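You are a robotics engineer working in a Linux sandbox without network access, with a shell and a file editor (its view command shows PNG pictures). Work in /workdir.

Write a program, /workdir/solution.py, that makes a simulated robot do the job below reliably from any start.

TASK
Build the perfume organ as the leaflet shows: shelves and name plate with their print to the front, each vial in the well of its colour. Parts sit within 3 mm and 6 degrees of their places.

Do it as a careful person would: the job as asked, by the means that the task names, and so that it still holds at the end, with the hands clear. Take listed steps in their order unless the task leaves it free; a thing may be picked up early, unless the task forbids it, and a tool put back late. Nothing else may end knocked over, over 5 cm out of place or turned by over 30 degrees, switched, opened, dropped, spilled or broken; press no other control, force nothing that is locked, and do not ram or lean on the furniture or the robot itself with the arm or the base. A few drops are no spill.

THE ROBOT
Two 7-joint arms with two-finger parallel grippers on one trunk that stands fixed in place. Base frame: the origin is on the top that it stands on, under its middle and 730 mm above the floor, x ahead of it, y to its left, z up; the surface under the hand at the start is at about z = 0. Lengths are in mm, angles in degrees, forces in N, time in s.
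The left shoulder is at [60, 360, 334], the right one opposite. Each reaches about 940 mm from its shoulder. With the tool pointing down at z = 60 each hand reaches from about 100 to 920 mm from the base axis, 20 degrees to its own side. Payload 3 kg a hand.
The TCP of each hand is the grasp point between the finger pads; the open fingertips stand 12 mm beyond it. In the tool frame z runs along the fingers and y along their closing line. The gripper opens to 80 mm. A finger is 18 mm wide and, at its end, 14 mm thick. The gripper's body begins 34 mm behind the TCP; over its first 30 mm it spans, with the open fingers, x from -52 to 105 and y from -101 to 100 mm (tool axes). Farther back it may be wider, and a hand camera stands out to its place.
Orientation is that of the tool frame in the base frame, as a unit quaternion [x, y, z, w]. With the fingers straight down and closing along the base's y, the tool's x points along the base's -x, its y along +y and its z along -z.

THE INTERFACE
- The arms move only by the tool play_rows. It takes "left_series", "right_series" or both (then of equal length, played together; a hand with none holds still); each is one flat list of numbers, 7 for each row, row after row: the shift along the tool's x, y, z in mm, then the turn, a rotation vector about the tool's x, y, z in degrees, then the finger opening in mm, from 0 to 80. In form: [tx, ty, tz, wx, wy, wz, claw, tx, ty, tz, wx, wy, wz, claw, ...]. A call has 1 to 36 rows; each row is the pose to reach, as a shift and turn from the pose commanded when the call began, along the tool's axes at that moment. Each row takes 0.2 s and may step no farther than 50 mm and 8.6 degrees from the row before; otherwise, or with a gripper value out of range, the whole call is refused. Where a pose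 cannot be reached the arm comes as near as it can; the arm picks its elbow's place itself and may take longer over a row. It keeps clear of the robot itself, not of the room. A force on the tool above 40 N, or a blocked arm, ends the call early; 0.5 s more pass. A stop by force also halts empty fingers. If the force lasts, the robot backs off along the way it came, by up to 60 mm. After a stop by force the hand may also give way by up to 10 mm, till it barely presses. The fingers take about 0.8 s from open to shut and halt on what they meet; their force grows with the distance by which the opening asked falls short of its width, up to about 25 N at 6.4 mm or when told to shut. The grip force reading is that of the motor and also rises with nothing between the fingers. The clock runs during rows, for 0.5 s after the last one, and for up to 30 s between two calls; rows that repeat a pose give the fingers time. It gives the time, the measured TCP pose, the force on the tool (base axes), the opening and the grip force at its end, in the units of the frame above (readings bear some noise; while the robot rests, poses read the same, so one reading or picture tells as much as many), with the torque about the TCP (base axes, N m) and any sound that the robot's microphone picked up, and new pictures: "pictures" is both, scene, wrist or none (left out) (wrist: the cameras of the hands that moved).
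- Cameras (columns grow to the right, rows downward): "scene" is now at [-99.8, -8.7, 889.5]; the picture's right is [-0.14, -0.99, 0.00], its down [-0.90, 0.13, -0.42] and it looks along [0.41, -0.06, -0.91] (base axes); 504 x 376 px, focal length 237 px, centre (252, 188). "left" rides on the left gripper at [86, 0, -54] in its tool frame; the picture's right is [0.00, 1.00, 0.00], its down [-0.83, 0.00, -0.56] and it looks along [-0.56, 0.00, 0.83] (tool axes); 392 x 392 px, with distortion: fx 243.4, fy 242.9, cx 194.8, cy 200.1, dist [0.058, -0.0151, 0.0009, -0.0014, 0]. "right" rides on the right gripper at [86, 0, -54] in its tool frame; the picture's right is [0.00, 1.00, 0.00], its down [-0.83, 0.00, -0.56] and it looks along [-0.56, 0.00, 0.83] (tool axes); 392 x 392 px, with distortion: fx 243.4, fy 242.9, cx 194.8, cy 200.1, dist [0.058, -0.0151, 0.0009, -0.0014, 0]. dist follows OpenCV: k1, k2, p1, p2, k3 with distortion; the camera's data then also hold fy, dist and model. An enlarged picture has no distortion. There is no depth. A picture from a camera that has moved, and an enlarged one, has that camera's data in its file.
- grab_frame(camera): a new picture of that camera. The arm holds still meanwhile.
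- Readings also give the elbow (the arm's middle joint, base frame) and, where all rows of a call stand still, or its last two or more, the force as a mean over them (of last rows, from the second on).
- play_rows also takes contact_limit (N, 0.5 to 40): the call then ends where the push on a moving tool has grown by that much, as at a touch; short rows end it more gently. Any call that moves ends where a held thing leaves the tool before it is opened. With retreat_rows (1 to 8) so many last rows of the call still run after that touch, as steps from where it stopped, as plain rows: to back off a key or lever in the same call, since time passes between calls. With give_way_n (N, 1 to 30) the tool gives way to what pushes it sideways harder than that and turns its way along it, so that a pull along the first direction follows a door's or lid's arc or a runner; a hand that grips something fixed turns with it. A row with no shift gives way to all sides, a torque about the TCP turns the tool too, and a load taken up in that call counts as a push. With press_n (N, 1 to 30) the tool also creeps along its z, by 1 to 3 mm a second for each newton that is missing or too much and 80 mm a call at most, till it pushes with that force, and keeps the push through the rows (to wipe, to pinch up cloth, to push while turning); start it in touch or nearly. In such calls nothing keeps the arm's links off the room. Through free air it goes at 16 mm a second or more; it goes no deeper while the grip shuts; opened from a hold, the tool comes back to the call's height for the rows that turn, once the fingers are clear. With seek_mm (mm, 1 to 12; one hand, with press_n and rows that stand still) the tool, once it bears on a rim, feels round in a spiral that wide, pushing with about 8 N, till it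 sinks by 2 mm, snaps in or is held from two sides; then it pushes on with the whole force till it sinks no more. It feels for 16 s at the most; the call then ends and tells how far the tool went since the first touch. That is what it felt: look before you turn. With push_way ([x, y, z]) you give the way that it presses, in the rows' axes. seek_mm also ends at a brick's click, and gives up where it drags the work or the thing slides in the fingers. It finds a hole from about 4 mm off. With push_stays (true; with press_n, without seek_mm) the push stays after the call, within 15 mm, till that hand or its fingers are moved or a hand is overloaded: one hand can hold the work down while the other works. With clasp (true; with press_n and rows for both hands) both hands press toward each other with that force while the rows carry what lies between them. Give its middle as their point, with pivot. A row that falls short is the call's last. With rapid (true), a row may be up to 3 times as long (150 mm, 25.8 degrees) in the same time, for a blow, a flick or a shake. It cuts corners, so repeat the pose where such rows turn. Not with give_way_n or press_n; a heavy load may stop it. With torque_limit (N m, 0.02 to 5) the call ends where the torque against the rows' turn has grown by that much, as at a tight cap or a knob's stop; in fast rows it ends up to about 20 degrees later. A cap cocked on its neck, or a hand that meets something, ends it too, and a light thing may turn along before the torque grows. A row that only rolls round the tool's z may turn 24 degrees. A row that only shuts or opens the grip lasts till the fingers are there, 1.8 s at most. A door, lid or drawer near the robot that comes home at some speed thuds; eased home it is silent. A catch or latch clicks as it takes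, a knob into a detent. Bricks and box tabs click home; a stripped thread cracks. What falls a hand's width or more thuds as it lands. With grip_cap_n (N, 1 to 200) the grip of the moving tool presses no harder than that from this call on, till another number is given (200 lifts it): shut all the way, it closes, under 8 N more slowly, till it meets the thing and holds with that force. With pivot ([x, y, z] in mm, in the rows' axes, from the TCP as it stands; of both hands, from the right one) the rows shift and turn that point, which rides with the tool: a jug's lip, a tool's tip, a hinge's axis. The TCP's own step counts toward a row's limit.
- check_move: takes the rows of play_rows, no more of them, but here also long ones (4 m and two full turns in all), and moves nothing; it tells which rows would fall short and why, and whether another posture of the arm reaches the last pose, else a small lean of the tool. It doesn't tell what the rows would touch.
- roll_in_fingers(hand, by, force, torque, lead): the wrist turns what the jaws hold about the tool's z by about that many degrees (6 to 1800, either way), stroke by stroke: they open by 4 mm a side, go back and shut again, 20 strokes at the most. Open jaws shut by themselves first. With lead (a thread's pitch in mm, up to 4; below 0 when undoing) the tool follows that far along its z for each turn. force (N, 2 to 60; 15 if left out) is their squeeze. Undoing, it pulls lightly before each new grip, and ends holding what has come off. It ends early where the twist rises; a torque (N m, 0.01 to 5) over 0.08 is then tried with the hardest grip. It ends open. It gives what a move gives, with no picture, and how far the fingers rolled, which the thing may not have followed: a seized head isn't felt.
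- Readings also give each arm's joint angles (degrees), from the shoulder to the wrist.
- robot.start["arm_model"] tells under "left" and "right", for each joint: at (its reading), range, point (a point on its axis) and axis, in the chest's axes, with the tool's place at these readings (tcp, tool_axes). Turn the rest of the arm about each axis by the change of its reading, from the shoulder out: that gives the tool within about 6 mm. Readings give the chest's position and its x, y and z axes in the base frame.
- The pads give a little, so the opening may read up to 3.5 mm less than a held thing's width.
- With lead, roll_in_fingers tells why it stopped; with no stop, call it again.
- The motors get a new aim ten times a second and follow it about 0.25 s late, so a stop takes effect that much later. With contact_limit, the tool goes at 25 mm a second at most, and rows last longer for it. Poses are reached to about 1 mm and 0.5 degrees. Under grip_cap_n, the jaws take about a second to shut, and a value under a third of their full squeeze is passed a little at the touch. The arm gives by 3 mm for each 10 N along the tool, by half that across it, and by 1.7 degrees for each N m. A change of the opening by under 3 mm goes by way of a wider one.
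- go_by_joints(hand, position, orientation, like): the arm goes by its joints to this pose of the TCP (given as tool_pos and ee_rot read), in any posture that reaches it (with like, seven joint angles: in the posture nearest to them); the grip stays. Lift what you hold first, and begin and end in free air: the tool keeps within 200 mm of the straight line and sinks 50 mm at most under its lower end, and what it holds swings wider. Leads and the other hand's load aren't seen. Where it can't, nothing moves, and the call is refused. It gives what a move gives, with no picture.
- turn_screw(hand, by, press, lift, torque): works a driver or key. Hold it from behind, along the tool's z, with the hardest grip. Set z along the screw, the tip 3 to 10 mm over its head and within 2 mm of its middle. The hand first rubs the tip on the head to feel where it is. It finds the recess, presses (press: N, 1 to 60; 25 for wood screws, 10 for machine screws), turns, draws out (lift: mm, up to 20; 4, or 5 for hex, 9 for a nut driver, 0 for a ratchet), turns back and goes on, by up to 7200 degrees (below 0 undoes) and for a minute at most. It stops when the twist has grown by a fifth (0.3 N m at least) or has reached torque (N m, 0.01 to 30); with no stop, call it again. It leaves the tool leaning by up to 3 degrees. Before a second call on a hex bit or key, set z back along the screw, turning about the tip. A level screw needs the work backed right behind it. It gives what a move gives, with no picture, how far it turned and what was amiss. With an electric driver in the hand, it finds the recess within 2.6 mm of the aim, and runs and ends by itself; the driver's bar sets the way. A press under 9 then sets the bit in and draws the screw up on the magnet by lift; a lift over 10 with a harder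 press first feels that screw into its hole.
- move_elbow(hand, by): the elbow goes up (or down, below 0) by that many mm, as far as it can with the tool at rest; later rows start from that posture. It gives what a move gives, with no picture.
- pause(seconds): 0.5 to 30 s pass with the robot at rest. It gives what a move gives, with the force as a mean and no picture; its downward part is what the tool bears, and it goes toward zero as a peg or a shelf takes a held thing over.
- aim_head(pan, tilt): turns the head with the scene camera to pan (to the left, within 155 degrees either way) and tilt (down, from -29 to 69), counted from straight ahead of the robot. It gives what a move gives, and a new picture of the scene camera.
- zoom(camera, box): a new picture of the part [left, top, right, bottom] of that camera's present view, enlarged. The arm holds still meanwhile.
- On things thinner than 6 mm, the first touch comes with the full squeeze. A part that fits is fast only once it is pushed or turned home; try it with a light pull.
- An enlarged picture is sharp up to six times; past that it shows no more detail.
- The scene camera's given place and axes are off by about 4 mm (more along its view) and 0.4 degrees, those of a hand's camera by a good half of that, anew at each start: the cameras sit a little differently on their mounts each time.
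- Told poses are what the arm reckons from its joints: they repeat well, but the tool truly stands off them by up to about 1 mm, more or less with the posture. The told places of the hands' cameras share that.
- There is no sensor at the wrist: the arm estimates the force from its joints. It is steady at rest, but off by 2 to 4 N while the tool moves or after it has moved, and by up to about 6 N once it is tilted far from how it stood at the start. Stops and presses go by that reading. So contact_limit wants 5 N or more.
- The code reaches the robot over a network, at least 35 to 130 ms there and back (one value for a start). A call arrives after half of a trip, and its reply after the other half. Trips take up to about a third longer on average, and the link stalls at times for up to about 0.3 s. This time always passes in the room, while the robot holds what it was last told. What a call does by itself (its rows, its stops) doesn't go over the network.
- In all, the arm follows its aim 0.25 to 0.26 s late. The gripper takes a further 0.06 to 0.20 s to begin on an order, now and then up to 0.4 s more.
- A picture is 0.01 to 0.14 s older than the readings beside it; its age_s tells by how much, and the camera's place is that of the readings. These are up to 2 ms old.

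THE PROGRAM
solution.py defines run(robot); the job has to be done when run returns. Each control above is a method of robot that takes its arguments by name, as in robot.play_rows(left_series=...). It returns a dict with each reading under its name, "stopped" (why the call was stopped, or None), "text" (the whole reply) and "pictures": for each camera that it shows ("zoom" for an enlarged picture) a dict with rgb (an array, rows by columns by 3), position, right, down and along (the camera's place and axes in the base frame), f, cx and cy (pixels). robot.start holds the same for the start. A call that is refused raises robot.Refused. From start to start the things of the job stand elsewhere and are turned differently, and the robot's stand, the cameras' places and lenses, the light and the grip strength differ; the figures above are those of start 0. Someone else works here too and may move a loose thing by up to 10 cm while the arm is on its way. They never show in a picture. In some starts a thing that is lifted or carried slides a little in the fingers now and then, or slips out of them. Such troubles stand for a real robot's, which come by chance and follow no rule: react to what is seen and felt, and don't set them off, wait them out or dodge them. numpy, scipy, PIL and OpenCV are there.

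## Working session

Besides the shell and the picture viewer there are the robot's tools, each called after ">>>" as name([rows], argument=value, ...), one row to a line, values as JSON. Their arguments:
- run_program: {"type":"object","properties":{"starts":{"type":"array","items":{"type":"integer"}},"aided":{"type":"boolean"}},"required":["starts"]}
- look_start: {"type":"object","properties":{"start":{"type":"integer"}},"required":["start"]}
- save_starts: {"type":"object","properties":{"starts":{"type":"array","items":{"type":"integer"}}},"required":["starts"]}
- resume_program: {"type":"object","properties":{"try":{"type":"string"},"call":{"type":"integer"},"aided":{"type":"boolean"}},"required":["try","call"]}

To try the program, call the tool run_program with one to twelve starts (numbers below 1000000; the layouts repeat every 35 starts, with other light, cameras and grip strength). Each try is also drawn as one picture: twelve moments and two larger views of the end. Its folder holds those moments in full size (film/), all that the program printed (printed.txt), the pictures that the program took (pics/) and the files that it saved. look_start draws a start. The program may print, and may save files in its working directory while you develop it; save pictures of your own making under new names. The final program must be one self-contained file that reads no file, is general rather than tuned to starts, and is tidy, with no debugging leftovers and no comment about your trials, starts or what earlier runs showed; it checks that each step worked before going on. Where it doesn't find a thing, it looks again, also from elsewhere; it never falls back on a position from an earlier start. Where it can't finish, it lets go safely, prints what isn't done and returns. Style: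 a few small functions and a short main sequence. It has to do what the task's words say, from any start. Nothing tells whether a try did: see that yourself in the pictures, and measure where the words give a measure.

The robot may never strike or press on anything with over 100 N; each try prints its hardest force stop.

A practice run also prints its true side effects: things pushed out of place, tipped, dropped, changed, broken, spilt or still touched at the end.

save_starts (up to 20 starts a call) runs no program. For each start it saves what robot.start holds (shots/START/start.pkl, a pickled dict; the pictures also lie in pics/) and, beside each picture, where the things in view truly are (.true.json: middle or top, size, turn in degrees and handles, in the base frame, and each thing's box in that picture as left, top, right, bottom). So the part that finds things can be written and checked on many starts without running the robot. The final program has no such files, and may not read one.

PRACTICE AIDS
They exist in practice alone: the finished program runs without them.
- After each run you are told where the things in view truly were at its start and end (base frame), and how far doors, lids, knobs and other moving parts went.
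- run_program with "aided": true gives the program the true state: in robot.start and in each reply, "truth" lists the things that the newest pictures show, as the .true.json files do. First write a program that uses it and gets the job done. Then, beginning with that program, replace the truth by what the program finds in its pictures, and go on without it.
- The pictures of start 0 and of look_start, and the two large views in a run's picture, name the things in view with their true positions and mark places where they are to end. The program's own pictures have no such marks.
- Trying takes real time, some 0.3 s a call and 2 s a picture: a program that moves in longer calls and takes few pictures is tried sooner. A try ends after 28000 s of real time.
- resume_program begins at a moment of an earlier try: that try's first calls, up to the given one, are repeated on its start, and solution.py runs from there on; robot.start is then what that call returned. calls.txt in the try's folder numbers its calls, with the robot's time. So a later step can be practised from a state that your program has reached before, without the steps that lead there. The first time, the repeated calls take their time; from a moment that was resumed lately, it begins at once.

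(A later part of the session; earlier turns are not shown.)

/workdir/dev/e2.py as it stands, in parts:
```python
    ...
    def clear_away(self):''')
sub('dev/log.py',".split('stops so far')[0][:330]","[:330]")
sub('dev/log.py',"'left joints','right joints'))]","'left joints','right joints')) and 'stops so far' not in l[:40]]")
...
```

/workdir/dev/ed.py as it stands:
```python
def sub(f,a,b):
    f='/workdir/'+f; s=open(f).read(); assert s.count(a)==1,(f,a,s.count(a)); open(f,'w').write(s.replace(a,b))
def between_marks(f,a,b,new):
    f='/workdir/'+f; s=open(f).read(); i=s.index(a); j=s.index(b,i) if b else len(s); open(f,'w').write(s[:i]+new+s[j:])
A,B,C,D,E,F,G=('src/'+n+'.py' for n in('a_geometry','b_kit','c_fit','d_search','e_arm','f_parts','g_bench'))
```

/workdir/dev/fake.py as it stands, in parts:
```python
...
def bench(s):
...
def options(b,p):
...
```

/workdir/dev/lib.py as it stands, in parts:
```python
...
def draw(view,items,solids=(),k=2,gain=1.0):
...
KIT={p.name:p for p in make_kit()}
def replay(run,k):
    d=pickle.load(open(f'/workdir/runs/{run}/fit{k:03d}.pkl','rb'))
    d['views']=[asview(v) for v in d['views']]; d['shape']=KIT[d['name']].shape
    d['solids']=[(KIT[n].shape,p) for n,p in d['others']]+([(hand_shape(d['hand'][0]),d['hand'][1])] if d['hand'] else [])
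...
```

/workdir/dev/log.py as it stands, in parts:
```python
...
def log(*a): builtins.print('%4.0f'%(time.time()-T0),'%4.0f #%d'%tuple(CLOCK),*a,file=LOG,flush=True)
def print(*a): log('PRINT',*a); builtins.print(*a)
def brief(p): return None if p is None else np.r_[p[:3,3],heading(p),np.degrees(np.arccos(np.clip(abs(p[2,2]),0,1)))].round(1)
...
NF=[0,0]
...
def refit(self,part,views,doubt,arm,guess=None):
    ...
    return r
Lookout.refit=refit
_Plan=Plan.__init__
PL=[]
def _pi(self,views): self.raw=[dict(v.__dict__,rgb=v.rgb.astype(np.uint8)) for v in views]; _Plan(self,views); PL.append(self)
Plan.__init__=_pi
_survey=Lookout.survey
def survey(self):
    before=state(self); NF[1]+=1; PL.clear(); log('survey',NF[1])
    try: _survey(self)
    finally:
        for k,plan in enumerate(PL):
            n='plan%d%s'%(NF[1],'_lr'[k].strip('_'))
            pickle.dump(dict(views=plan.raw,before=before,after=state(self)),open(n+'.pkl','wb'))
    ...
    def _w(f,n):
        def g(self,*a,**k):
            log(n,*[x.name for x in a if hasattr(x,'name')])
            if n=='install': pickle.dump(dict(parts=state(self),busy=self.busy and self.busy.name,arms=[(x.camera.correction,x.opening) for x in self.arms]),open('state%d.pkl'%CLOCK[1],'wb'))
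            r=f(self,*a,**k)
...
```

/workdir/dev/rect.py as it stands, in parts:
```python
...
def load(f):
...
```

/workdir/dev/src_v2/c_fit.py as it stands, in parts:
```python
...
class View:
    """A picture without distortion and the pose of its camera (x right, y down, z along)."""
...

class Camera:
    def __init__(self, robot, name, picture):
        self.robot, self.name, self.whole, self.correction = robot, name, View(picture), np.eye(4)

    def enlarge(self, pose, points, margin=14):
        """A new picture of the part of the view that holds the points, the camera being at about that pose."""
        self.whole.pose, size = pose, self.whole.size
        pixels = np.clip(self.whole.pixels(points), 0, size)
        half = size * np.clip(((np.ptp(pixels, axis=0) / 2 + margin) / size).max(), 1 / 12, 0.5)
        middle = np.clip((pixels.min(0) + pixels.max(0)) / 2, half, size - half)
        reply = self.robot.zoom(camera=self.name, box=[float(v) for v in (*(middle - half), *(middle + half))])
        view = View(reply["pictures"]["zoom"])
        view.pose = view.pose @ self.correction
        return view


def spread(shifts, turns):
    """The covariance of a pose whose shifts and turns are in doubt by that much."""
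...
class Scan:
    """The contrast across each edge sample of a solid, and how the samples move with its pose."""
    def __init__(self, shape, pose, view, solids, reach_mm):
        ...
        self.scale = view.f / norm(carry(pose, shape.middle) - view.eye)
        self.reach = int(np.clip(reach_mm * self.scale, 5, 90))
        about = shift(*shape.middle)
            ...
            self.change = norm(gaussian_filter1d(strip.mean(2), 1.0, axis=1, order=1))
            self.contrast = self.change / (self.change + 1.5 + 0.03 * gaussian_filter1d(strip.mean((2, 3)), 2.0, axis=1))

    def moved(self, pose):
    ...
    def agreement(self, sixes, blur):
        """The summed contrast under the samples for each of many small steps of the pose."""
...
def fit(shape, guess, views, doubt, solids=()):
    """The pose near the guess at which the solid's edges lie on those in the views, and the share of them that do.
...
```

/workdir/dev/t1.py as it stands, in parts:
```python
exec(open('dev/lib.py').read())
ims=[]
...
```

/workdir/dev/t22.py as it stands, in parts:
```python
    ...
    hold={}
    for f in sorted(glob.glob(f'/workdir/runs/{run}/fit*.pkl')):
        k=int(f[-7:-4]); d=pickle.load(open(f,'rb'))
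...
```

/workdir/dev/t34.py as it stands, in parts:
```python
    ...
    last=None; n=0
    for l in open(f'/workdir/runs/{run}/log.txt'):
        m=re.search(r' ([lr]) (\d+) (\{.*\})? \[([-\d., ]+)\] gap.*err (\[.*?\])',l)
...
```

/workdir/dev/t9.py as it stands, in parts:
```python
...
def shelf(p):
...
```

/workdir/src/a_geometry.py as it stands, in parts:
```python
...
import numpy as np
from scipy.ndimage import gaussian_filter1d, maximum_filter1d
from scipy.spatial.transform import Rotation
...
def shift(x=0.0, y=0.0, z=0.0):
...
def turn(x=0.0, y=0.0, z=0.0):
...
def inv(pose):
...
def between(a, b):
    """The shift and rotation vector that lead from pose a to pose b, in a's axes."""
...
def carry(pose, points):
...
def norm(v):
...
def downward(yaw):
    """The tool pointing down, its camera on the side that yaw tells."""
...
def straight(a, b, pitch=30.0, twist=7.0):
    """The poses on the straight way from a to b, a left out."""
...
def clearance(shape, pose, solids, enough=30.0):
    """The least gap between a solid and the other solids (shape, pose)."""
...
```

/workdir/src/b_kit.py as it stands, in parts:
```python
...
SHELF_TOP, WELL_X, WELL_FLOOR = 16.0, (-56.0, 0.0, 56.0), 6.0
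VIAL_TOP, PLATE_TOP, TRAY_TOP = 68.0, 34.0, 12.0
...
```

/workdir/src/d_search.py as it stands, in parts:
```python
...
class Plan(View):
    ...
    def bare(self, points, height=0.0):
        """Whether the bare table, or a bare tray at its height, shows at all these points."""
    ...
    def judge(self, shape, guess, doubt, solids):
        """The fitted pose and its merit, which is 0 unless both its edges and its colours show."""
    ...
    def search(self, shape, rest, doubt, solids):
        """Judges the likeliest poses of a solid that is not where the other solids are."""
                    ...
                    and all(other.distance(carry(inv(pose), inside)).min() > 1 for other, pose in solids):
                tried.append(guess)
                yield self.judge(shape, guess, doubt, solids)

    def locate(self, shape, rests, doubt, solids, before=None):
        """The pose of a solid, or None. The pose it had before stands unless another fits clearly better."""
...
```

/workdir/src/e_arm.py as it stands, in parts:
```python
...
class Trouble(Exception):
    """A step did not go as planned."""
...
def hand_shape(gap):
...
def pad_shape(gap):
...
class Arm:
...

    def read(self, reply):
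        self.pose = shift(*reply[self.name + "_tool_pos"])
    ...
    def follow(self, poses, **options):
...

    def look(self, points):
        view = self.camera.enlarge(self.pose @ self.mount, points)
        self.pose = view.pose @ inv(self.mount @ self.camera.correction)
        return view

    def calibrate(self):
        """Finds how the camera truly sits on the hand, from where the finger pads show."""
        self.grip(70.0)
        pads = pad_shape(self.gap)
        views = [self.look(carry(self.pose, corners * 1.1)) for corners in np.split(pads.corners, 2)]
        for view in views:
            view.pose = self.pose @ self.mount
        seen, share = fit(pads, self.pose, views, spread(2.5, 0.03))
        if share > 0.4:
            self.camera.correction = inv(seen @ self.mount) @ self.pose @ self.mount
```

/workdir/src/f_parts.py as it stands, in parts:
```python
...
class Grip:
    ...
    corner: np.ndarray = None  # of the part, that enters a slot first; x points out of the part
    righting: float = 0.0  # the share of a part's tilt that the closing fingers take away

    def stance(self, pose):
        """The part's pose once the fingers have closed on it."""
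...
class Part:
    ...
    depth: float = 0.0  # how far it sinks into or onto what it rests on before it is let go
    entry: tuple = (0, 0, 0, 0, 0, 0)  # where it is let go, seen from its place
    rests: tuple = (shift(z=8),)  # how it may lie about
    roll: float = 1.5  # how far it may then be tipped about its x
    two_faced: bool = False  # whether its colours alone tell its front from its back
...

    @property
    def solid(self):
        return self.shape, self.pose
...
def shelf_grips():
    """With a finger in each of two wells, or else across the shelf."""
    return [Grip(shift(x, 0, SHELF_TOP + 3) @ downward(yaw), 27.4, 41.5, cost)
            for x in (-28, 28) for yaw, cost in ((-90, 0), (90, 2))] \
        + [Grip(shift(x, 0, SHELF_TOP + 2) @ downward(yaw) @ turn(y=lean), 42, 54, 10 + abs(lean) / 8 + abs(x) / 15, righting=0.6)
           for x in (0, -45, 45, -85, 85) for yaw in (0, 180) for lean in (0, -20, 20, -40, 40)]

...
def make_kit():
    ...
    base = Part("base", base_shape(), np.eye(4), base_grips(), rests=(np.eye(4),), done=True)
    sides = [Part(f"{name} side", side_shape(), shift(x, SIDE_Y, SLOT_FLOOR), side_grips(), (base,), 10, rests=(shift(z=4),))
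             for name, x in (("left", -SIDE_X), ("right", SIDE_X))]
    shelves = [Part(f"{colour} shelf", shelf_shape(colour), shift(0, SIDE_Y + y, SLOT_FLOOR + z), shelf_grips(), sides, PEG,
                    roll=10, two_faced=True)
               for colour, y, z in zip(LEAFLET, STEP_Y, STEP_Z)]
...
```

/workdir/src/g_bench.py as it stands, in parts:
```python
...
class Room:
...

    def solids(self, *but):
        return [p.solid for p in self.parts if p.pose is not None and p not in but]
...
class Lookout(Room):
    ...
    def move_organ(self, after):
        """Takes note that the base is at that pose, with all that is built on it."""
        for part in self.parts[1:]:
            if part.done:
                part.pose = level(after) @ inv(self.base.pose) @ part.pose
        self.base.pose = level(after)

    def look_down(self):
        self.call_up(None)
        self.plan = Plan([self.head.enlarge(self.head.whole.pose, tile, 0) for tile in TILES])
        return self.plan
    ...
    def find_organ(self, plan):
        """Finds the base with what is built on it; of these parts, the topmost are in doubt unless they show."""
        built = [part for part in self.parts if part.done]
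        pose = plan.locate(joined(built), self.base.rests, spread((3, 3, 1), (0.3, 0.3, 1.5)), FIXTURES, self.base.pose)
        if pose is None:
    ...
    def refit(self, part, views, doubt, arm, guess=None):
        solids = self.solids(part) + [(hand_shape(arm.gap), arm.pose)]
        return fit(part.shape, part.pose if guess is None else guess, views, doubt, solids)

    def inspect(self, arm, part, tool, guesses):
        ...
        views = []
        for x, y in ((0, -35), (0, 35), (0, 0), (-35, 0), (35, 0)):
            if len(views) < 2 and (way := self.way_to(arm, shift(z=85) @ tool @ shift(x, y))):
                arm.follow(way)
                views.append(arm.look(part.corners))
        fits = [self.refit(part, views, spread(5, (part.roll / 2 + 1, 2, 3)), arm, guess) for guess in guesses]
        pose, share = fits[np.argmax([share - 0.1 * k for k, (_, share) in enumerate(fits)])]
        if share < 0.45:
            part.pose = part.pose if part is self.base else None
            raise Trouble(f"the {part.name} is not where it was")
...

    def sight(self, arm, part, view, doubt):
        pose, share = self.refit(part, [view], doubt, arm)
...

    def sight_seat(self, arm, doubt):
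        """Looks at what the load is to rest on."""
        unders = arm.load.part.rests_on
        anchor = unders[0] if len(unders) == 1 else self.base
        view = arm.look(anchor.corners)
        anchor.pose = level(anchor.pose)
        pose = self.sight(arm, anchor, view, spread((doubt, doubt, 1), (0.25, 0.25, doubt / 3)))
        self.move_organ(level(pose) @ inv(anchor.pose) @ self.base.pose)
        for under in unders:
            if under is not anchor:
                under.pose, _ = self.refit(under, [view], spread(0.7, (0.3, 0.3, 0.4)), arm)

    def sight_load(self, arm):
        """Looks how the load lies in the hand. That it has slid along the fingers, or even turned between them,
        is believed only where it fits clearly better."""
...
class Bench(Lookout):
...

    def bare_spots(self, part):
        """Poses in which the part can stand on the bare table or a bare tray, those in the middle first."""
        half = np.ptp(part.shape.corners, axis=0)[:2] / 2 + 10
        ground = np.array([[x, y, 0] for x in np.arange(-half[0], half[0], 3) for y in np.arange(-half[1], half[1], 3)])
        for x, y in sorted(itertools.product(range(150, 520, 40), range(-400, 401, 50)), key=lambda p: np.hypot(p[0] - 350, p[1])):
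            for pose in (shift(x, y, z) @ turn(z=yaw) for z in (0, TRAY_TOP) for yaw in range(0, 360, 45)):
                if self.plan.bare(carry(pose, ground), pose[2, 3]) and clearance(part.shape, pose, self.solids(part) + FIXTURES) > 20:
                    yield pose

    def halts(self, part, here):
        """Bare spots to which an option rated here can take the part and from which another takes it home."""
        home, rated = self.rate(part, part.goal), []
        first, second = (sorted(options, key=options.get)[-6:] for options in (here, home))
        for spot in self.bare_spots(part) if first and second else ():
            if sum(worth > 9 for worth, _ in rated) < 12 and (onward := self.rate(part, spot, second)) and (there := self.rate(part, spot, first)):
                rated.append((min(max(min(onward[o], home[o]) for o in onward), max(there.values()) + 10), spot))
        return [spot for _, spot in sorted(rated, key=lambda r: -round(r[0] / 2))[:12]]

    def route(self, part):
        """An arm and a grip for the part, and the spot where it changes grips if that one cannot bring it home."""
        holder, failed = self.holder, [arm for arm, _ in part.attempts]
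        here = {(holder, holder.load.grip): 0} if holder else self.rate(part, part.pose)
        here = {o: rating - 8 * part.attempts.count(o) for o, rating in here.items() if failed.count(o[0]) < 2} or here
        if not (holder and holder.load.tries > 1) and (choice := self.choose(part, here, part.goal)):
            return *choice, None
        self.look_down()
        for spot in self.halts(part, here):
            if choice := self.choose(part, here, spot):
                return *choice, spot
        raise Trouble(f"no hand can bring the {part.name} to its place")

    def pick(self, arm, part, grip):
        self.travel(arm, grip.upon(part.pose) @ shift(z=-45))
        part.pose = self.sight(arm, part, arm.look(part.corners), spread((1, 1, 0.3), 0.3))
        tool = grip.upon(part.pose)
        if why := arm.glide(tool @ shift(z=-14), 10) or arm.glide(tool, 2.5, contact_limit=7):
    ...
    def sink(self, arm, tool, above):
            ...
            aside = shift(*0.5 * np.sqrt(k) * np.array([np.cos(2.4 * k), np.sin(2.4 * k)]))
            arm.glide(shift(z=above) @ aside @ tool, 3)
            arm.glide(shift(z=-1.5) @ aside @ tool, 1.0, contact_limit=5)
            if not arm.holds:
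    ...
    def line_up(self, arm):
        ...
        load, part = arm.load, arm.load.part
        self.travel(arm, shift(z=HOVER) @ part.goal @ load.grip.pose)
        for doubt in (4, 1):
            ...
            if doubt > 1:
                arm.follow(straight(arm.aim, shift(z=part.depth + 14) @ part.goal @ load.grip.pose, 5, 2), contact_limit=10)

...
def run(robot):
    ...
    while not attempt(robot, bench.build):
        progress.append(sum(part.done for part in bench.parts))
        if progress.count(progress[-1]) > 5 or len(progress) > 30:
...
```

```bash
cd /workdir/dev && cp -r ../src src_v3 && cat > e34.py <<'E'
from ed import *
# sharp edges only
sub(A,"from scipy.ndimage import gaussian_filter1d, maximum_filter1d","from scipy.ndimage import gaussian_filter1d, maximum_filter1d, white_tophat")
sub(C,"""            self.contrast = self.change / (self.change + 1.5 + 0.03 * gaussian_filter1d(strip.mean((2, 3)), 2.0, axis=1))
""","""            sharp = white_tophat(self.change, (1, 9))  # the soft rim of a shadow is no edge
            self.contrast = sharp / (sharp + 1.2 + 0.025 * gaussian_filter1d(strip.mean((2, 3)), 2.0, axis=1))
""")
sub(C,"np.clip(reach_mm * self.scale, 5, 90)","np.clip(reach_mm * self.scale, 7, 90)")
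# camera pose from the tool's readings
between_marks(C,"class Camera:","def spread(",'''class Camera:
    def __init__(self, robot, name, picture):
        self.robot, self.name, self.whole = robot, name, View(picture)

    def enlarge(self, pose, points, margin=14):
        """A new picture of the part of the view that holds the points, the camera being at about that pose, and
        the readings that come with it."""
        self.whole.pose, size = pose, self.whole.size
        pixels = np.clip(self.whole.pixels(points), 0, size)
        half = size * np.clip(((np.ptp(pixels, axis=0) / 2 + margin) / size).max(), 1 / 12, 0.5)
        middle = np.clip((pixels.min(0) + pixels.max(0)) / 2, half, size - half)
        reply = self.robot.zoom(camera=self.name, box=[float(v) for v in (*(middle - half), *(middle + half))])
        return View(reply["pictures"]["zoom"]), reply


''')
sub(G,"self.head.enlarge(self.head.whole.pose, tile, 0) for","self.head.enlarge(self.head.whole.pose, tile, 0)[0] for")
between_marks(E,"    def look(self","",'''    def look(self, points):
        """A picture of the points. The camera's axes are told more finely than the tool's, so they are kept."""
        view, reply = self.camera.enlarge(self.pose @ self.mount, points)
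        self.read(reply)
        self.pose[:3, :3] = view.pose[:3, :3] @ self.mount[:3, :3].T
        view.pose = self.pose @ self.mount
        return view

    def calibrate(self):
        """Finds where the camera truly sits on the hand, from where the finger pads show."""
        self.grip(70.0)
        pads = pad_shape(self.gap)
        views = [self.look(carry(self.pose, corners * 1.1)) for corners in np.split(pads.corners, 2)]
        seen, share = fit(pads, self.pose, views, spread(2.5, 0.03))
        if share > 0.4:
            self.mount[:3, 3] = (inv(seen) @ self.pose @ self.mount)[:3, 3]
''')
sub('dev/log.py',"x.camera.correction","x.mount")
# grips that only fetch
sub(F,"""    righting: float = 0.0  # the share of a part's tilt that the closing fingers take away
""","""    righting: float = 0.0  # the share of a part's tilt that the closing fingers take away
    homing: bool = True  # whether it serves to put the part in its place, or only to move it to a bare spot
""")
sub(F,'''    """With a finger in each of two wells, or else across the shelf."""''','''    """With a finger in each of two wells; or across the shelf, which then hides its place from the camera."""''')
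sub(F,"""        + [Grip(shift(x, 0, SHELF_TOP + 2) @ downward(yaw) @ turn(y=lean), 42, 54, 10 + abs(lean) / 8 + abs(x) / 15, righting=0.6)
           for x""","""        + [Grip(shift(x, 0, SHELF_TOP + 2) @ downward(yaw) @ turn(y=lean), 42, 54, 6 + abs(lean) / 8 + abs(x) / 15,
                righting=0.6, homing=False)
           for x""")
sub(F,"""    entry: tuple = (0, 0, 0, 0, 0, 0)  # where it is let go, seen from its place
""","""    entry: tuple = (0, 0, 0, 0, 0, 0)  # where it is let go, seen from its place
    slant: tuple = (0, 0)  # of its way down, which keeps it off its neighbours and its place in sight
""")
sub(F,"""    @property
    def seated(self):""","""    def above(self, height):
        return shift(z=height) @ self.goal @ shift(*np.multiply(self.slant, height - self.depth - 3))

    @property
    def seated(self):""")
sub(F,"side_grips(), (base,), 10, rests=(shift(z=4),))\n","side_grips(), (base,), 10,\n                  slant=(-np.sign(x) / 2, 0), rests=(shift(z=4),))\n")
sub(F,"roll=10, two_faced=True)","slant=(0, -0.35), roll=10, two_faced=True)")
sub(G,"self.travel(arm, shift(z=HOVER) @ part.goal @ load.grip.pose)","self.travel(arm, part.above(HOVER) @ load.grip.pose)")
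sub(G,"straight(arm.aim, shift(z=part.depth + 14) @ part.goal @ load.grip.pose, 5, 2)","straight(arm.aim, part.above(part.depth + 14) @ load.grip.pose, 5, 2)")
sub(G,"""            arm.glide(shift(z=above) @ aside @ tool, 3)
""","""            if why := arm.glide(shift(z=above) @ aside @ tool, 3, contact_limit=10):
                raise Trouble(why)
""")
between_marks(G,"    def bare_spots(","    def pick(",'''    def bare_spots(self, part):
        """Poses in which the part can stand on the bare table, or with its middle on a bare tray; the central ones first."""
        half = np.ptp(part.shape.corners, axis=0)[:2] / 2 + 7
        grounds = {z: np.array([[x, y, 0] for x in np.arange(-a, a, 4) for y in np.arange(-b, b, 4)])
                   for z, (a, b) in ((0, half), (TRAY_TOP, np.minimum(half, 60)))}
        for x, y in sorted(itertools.product(range(150, 520, 24), range(-400, 401, 50)), key=lambda p: np.hypot(p[0] - 350, p[1])):
            for z, yaw in itertools.product(grounds, range(0, 360, 45)):
                pose = shift(x, y, z) @ turn(z=yaw)
                if self.plan.bare(carry(pose, grounds[z]), z) and clearance(part.shape, pose, self.solids(part) + FIXTURES) > 18:
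                    yield pose

    def halts(self, part, here):
        """Bare spots to which an option rated here can take the part and from which another takes it home."""
        home, rated = self.rate(part, part.goal, [o for o in itertools.product(self.arms, part.grips) if o[1].homing]), []
        first, second = (sorted(options, key=options.get)[-6:] for options in (here, home))
        for spot in self.bare_spots(part) if first and second else ():
            if sum(worth > 9 for worth, _ in rated) < 12 and (onward := self.rate(part, spot, second)) and (there := self.rate(part, spot, first)):
                rated.append((min(max(min(onward[o], home[o]) for o in onward), max(there.values()) + 10), spot))
        return [spot for _, spot in sorted(rated, key=lambda r: -round(r[0] / 2))[:12]]

    def route(self, part):
        """An arm and a grip for the part, and the spot where it changes grips if that one cannot bring it home."""
        holder, failed = self.holder, [arm for arm, _ in part.attempts]
        here = {(holder, holder.load.grip): 0} if holder else self.rate(part, part.pose)
        here = {o: rating - 8 * part.attempts.count(o) for o, rating in here.items() if failed.count(o[0]) < 2} or here
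        direct = {o: rating for o, rating in here.items() if o[1].homing and not (holder and holder.load.tries > 1)}
        if choice := self.choose(part, direct, part.goal):
            return *choice, None
        self.look_down()
        for spot in self.halts(part, here):
            if choice := self.choose(part, here, spot):
                return *choice, spot
        raise Trouble(f"no hand can bring the {part.name} to its place")

''')
sub(G,"""        for x, y in ((0, -35), (0, 35), (0, 0), (-35, 0), (35, 0)):
            if len(views) < 2 and (way := self.way_to(arm, shift(z=85) @ tool @ shift(x, y))):
                arm.follow(way)
                views.append(arm.look(part.corners))
""","""        for post in [shift(z=85) @ tool @ shift(x, y) for x, y in ((0, -35), (0, 35), (0, 0), (35, 0))] + [tool @ shift(z=-45)]:
            if len(views) < 2 and (way := self.way_to(arm, post)):
                arm.follow(way)
                views.append(arm.look(part.corners))
        views = views or [arm.look(part.corners)]
""")
sub(G,"part.pose = part.pose if part is self.base else None","part.pose = part.pose if part is self.base or part.placed_with else None")
sub(D,"""                tried.append(guess)
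                yield self.judge(shape, guess, doubt, solids)
""","""                tried.append(guess)
                merit, pose = self.judge(shape, guess, doubt, solids)
                yield merit * (clearance(shape, pose, solids) > -6), pose
""")
E
python3 e34.py; cat > t38.py <<'E'
from lib import *
import os
for run in sys.argv[1:]:
    n=len(glob.glob(f'/workdir/runs/{run}/fit*.pkl')); ds=[]
    for k in range(1,n+1):
        d=replay(run,k)
        if not d['views'] or (k%3 and d['name']!='base'): continue
        p,s=fit(d['shape'],d['guess'],d['views'],d['doubt'],d['solids']); o,so=d['result']
        m=shift(*d['shape'].middle); e=between(o@m,p@m); ds.append(s-so)
        if norm(e[:3])>0.7 or norm(e[3:5])>0.7 or abs(s-so)>0.12: print(run,k,d['name'],'%.2f->%.2f'%(so,s),e,brief(p)[:4],flush=True)
    print(run,len(ds),np.mean(ds))
E
(timeout 550 python3 t38.py 033_start12 033_start5 > a.txt 2>&1 &  timeout 550 python3 t38.py 033_start16 033_start7 > b.txt 2>&1; wait); cat a.txt b.txt | cut -c1-150
```

```text
033_start12 81 teal shelf 0.66->0.94 [ -6.96   8.05 -26.94  -4.9    0.16  -0.  ] [388.2  -30.43  31.92 -85.1 ]
033_start12 201 name plate 0.91->0.88 [-0.03  1.79  0.13  6.07  0.02 -0.01] [349.72 -33.2    7.05 -85.  ]
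033_start12 76 -0.003543748152974407
033_start5 60 rose shelf 0.41->0.42 [-0.01 -0.87 -0.19  1.63 -0.06 -0.12] [289.31 -11.08 134.52  95.71]
033_start5 90 base 0.94->0.88 [-0.29 -0.03 -0.79 -0.04  0.1  -0.01] [305.67 -11.14   1.56  95.9 ]
033_start5 46 -0.009614494771756844
033_start16 12 left side 0.88->0.50 [ 0.24 -0.13  8.4  -0.19  0.02  0.18] [429.93 -42.85  14.68 174.09]
033_start16 44 base 0.87->0.76 [ 4.71  0.78  0.75 -0.02 -0.06  0.33] [332.54 -17.69   0.98 173.96]
033_start16 79 -0.012834520992674575
033_start7 24 right side 0.92->0.67 [-0.19 -0.07  2.96 -0.14  0.02 -0.15] [315.47  90.27   8.49  82.74]
033_start7 81 right side 0.31->0.27 [ 0.17 -0.91 -0.24 -0.06 -0.02 -0.08] [313.54  90.21   5.57  83.11]
033_start7 84 rose shelf 0.35->0.34 [-0.09 -1.42 -0.92 -9.24  0.38 -0.36] [302.47  -3.54 128.24  82.13]
033_start7 87 rose shelf 0.39->0.37 [-0.06  0.61 -0.76  1.69  0.14 -0.05] [472.19   0.27  68.72 -90.12]
033_start7 44 -0.011911726558438186
```

```bash
cd /workdir/dev && python3 t37.py | cut -c1-200; cat > t39.py <<'E'
from lib import *
ims=[]
for run,k in (('033_start12',16),('033_start16',12),('033_start16',44),('033_start7',24)):
    d=replay(run,k); p,s=fit(d['shape'],d['guess'],d['views'],d['doubt'],d['solids']); o=d['result'][0]
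    for n,q in (('old',o),('new',p),('guess',d['guess'])):
        sc=[Scan(d['shape'],q,v,d['solids'],0) for v in d['views']]
        print(run,k,n,brief(q),sum(len(s.at) for s in sc),'score %.1f'%sum(s.agreement(np.zeros((1,6)),0.3)[0] for s in sc if len(s.at)))
    ims.append(cv2.resize(draw(d['views'][0],[(d['shape'],p)],d['solids']),(560,560)))
cv2.imwrite('m.png',np.vstack([np.hstack(ims[:2]),np.hstack(ims[2:])])[...,::-1])
E
python3 t39.py
```

```text
16 191 1.5983322132940645 [415.43 -27.8    1.   -84.91   0.     0.  ] [4.   4.   1.   0.25 0.25 1.33]
outer 36 [[114.9, 16.0]] [ 6  6  4  2  0  1  9 39 45 31 12 40 53 56 56 54 49]
pend 2 [[70.4, 16.0]] [ 3  0  0  6 11  1 68 88 92 91 83 55  0 10 10  5  3]
20 117 1.5928029937227506 [415.96 -30.66   0.26 -84.86   0.     0.  ] [1.   1.   1.   0.25 0.25 0.33]
outer 35 [[114.9, 16.0]] [ 0 17 33 32 17 29 42 48 47 41 31 20 12  3  2  2  2]
pend 2 [[70.4, 16.0]] [64 86 92 88 73 31  0  9 12  8  3  1  2  3 10  4  0]
033_start12 16 old [415.96 -30.66   0.26 -84.86  -0.03  -0.05] 212 score 155.4
033_start12 16 new [415.96 -30.63   0.26 -84.85  -0.03  -0.06] 212 score 155.5
033_start12 16 guess [415.43 -27.8    1.   -84.91   0.     0.  ] 191 score 140.5
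033_start16 12 old [430.13 -43.17   6.28 173.92   0.14   0.05] 366 score 234.1
033_start16 12 new [429.93 -42.85  14.68 174.09  -0.05   0.07] 382 score 151.0
033_start16 12 guess [429.98 -42.01  16.25 173.99   0.     0.  ] 488 score 197.5
033_start16 44 old [337.31 -17.44   0.22 173.63   0.03   0.02] 82 score 57.0
033_start16 44 new [332.54 -17.69   0.98 173.96   0.01  -0.04] 98 score 61.0
033_start16 44 guess [338.   -16.56   0.43 173.78   0.     0.  ] 85 score 49.4
033_start7 24 old [315.32  90.51   5.52  82.9   -0.03  -0.22] 368 score 260.1
033_start7 24 new [315.47  90.27   8.49  82.74  -0.17  -0.2 ] 373 score 207.4
033_start7 24 guess [316.42  90.    15.98  82.72   0.     0.  ] 490 score 163.9
```

View /workdir/dev/m.png

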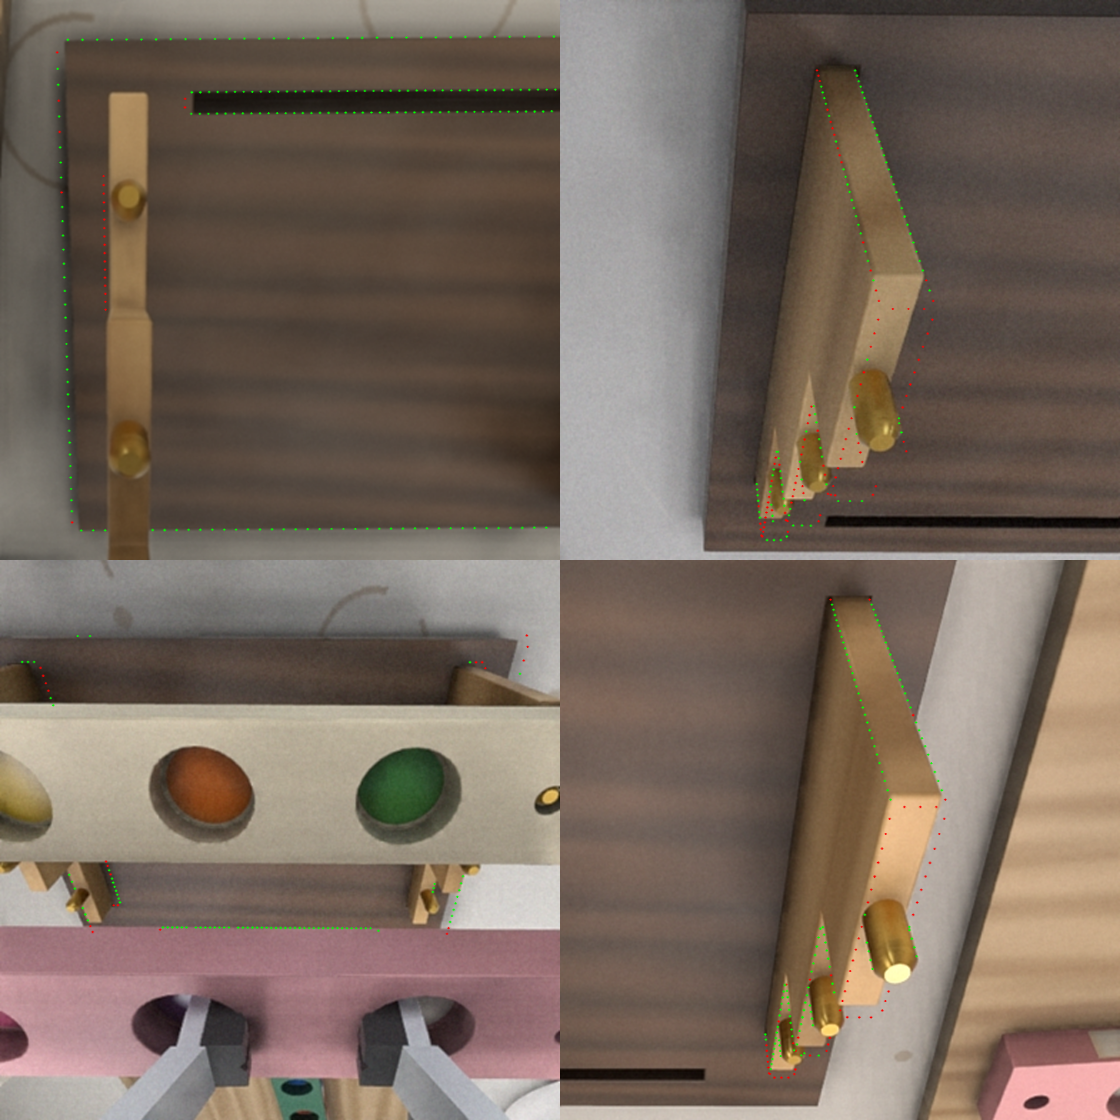

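```bash
cd /workdir/dev && cat > e35.py <<'E'
from ed import *
sub(A,", white_tophat","")
sub(C,"""            sharp = white_tophat(self.change, (1, 9))  # the soft rim of a shadow is no edge
            self.contrast = sharp / (sharp + 1.2 + 0.025 * gaussian_filter1d(strip.mean((2, 3)), 2.0, axis=1))
""","""            self.contrast = self.change / (self.change + 1.5 + 0.03 * gaussian_filter1d(strip.mean((2, 3)), 2.0, axis=1))
""")
sub(C,"np.clip(reach_mm * self.scale, 7, 90)","np.clip(reach_mm * self.scale, 5, 90)")
between_marks(G,"    def sight(self","    def sight_load(",'''    def sight_seat(self, arm, doubt):
        """Looks at the organ, and closely at what the load is to rest on."""
        unders, built = arm.load.part.rests_on, self.built
        view = arm.look(np.vstack([under.corners for under in unders]))
        pose, share = fit(joined(built), self.base.pose, [view], spread((doubt, doubt, 1), (0.25, 0.25, doubt / 3)),
                          self.solids(*built) + [arm.solid])
        if share < 0.45:
            raise Trouble("the organ is not where it was")
        self.move_organ(pose)
        for under in unders:
            if under is not self.base:
                under.pose, _ = self.refit(under, [view], spread(0.7, (0.3, 0.3, 0.4)), arm)

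''')
sub(G,"""        solids = self.solids(part) + [(hand_shape(arm.gap), arm.pose)]
        return fit(part.shape, part.pose if guess is None else guess, views, doubt, solids)""",
"""        return fit(part.shape, part.pose if guess is None else guess, views, doubt, self.solids(part) + [arm.solid])""")
sub(E,"""    def read(self, reply):""","""    @property
    def solid(self):
        return hand_shape(self.gap), self.pose

    def read(self, reply):""")
sub(G,"""    def solids(self, *but):""","""    @property
    def built(self):
        return [part for part in self.parts if part.done]

    def solids(self, *but):""")
sub(G,"""        built = [part for part in self.parts if part.done]
        pose = plan""","""        built = self.built
        pose = plan""")
sub(G,"""        for part in self.parts[1:]:
            if part.done:
                part.pose = level(after) @ inv(self.base.pose) @ part.pose
""","""        for part in self.built[1:]:
            part.pose = level(after) @ inv(self.base.pose) @ part.pose
""")
sub(G,"progress.append(sum(part.done for part in bench.parts))","progress.append(len(bench.built))")
sub(G,"""        part.pose = self.sight(arm, part, arm.look(part.corners), spread((1, 1, 0.3), 0.3))
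""","""        pose, share = self.refit(part, [arm.look(part.corners)], spread((1, 1, 0.3), 0.3), arm)
        if share < 0.45:
            raise Trouble(f"the {part.name} is not where it was")
        part.pose = pose
""")
sub('dev/log.py',"Lookout.refit=refit\n","""Lookout.refit=refit
_fit=fit
def fit(shape,guess,views,doubt,solids=()):
    r=_fit(shape,guess,views,doubt,solids)
    import sys
    if sys._getframe(1).f_code.co_name=='sight_seat':
        NF[0]+=1; im=draw(views[0],[(shape,r[0])],solids); cv2.putText(im,'%d organ %.2f'%(NF[0],r[1]),(4,18),0,.6,(255,255,0),2); cv2.imwrite('fit%03d.jpg'%NF[0],im[...,::-1])
        b=sys._getframe(1).f_locals['self']; arm=b.holder
        pickle.dump(dict(name='organ',built=[p.name for p in b.built],guess=guess,views=[dict(v.__dict__,rgb=v.rgb.astype(np.uint8)) for v in views],doubt=doubt,others=[(p.name,p.pose) for p in b.parts if not p.done and p.pose is not None],hand=(arm.gap,arm.pose),result=r),open('fit%03d.pkl'%NF[0],'wb'))
        log('  fit',NF[0],'organ','%.2f'%r[1],'d',between(guess,r[0]),'at',brief(r[0]))
    return r
""")
sub('dev/lib.py',"d['shape']=KIT[d['name']].shape","d['shape']=joined([KIT[n] for n in d['built']]) if 'built' in d else KIT[d['name']].shape")
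E
python3 e35.py; cat > t40.py <<'E'
from lib import *
import re
order=list(KIT)
for run in sys.argv[1:]:
    L=open(f'/workdir/runs/{run}/log.txt').read().split('\n'); cur=None; put=0
    for l in L:
        m=re.search(r'install (.*)',l)
        if m: cur=m[1]
        if ' put ' in l: put=2
        m=re.search(r'fit (\d+) (base|\w+ shelf) ',l)
        if m and put and m[2]!=cur:
            put-=1; d=replay(run,int(m[1])); built=order[:order.index(cur)]; P=dict(d['others']); 
            if 'vial' in cur and cur.split()[0] not in ('yellow','white','blue'): continue
            base=d['guess']@inv(KIT[d['name']].place); t=time.time()
            p,s=fit(joined([KIT[n] for n in built]),level(base),d['views'],d['doubt'],[(KIT[n].shape,q) for n,q in P.items() if n not in built]+d['solids'][-1:])
            print(run,m[1],cur,'%.2f->%.2f'%(d['result'][1],s),between(level(d['result'][0])@inv(KIT[d['name']].place),p),'%.1fs'%(time.time()-t),flush=True)
E
(timeout 550 python3 t40.py 033_start12 > a.txt 2>&1 &  timeout 550 python3 t40.py 033_start16 > b.txt 2>&1; wait); cat a.txt b.txt | cut -c5-150
```

```text
start12 3 left side 0.99->0.99 [ 0.    0.    0.    0.22 -0.09  0.  ] 0.3s
start12 7 left side 1.00->1.00 [ 0.    0.    0.    0.   -0.04  0.  ] 0.2s
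start12 16 right side 0.89->0.90 [ 0.   -0.   -0.   -0.03 -0.05  0.  ] 0.3s
start12 20 right side 0.95->0.95 [ 0.   -0.   -0.01 -0.03  0.   -0.  ] 0.2s
start12 24 right side 0.96->0.96 [ 0.    0.    0.   -0.06 -0.1   0.  ] 0.3s
start12 28 right side 0.94->0.95 [-0.   -0.01 -0.01 -0.04  0.   -0.  ] 0.2s
start12 36 cream shelf 0.94->0.88 [-0.09 -0.03 -0.39 -0.    0.04 -0.03] 0.9s
start12 42 cream shelf 0.90->0.89 [-0.02  0.02 -0.16  0.05  0.01  0.08] 0.8s
start12 52 rose shelf 0.82->0.87 [ 0.11 -0.   -0.05 -0.01 -0.   -0.  ] 0.8s
start12 58 rose shelf 0.79->0.88 [-0.   -0.02  0.07 -0.04 -0.06 -0.02] 0.7s
start12 68 teal shelf 0.89->0.91 [-0.11  0.13  0.19  0.16 -0.05 -0.08] 0.8s
start12 74 teal shelf 0.93->0.93 [ 0.07  0.03 -0.19 -0.04  0.02 -0.03] 0.7s
start12 84 yellow vial 1.00->0.86 [ 0.29 -0.51  0.05 -0.21 -0.08  0.04] 1.2s
start12 88 yellow vial 1.00->0.92 [ 0.34 -0.57  0.34 -0.29 -0.13  0.09] 1.0s
start12 144 white vial 0.85->0.81 [-0.68  0.86  0.05  0.27  0.64 -0.02] 2.4s
start12 148 white vial 0.77->0.84 [-0.83  0.71  0.28  0.27  0.72  0.07] 1.3s
start12 180 blue vial 0.93->0.82 [ 0.01 -0.37 -0.67 -0.26  0.41  0.1 ] 2.3s
start12 184 blue vial 0.93->0.88 [-0.09 -1.25  0.21 -0.76  0.43  0.05] 1.0s
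start12 192 name plate 0.95->0.74 [ 0.24 -0.38 -0.41 -0.96  0.17  0.04] 1.6s
start12 196 name plate 0.94->0.78 [-0.27 -1.03 -0.69 -0.07  0.12  0.25] 0.4s
start16 3 left side 0.99->0.99 [ 0.   -0.    0.    0.31  0.14 -0.  ] 0.3s
start16 7 left side 0.99->0.99 [ 0.    0.    0.    0.21  0.09 -0.  ] 0.3s
start16 15 right side 0.99->0.98 [ 0.   -0.02 -0.06  0.28  0.12 -0.01] 0.4s
start16 19 right side 0.99->0.99 [-0.   -0.   -0.01  0.19  0.14  0.  ] 0.3s
start16 28 cream shelf 0.69->0.69 [ 0.73 -0.05 -0.59 -0.29  0.15 -0.07] 0.5s
start16 34 cream shelf 0.84->0.86 [ 0.32  0.04 -0.54 -0.18  0.09 -0.07] 0.6s
start16 44 rose shelf 0.87->0.92 [-0.14 -0.05  0.03  0.27 -0.07  0.23] 1.1s
start16 50 rose shelf 0.82->0.97 [ 0.06  0.42 -0.19  0.42 -0.01  0.25] 0.5s
start16 77 teal shelf 0.92->0.94 [-0.08  0.24 -0.21 -0.01 -0.01 -0.17] 0.9s
start16 83 teal shelf 0.92->0.95 [-0.   -0.11 -0.09 -0.14  0.29  0.09] 0.5s
start16 93 yellow vial 0.99->0.96 [ 0.54  0.36 -0.5   0.08 -0.01  0.08] 1.0s
start16 97 yellow vial 0.87->0.92 [ 0.35  0.23 -0.3   0.09  0.11  0.11] 1.1s
start16 153 white vial 0.95->0.87 [-0.14 -0.08  0.44 -0.02 -0.03 -0.13] 2.2s
start16 157 white vial 0.94->0.90 [-0.22  0.06  0.11  0.06  0.   -0.06] 1.2s
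start16 189 blue vial 0.94->0.87 [-0.12 -0.53  0.44 -0.21  0.07  0.06] 1.8s
start16 193 blue vial 0.91->0.90 [-0.19 -0.94  0.06 -0.67  0.38  0.18] 1.1s
start16 201 name plate 0.82->0.91 [-0.01 -0.08 -0.25 -0.65  0.22 -0.15] 1.8s
start16 205 name plate 0.97->0.92 [ 0.51 -0.01  0.09 -0.69  0.06 -0.18] 0.5s
```

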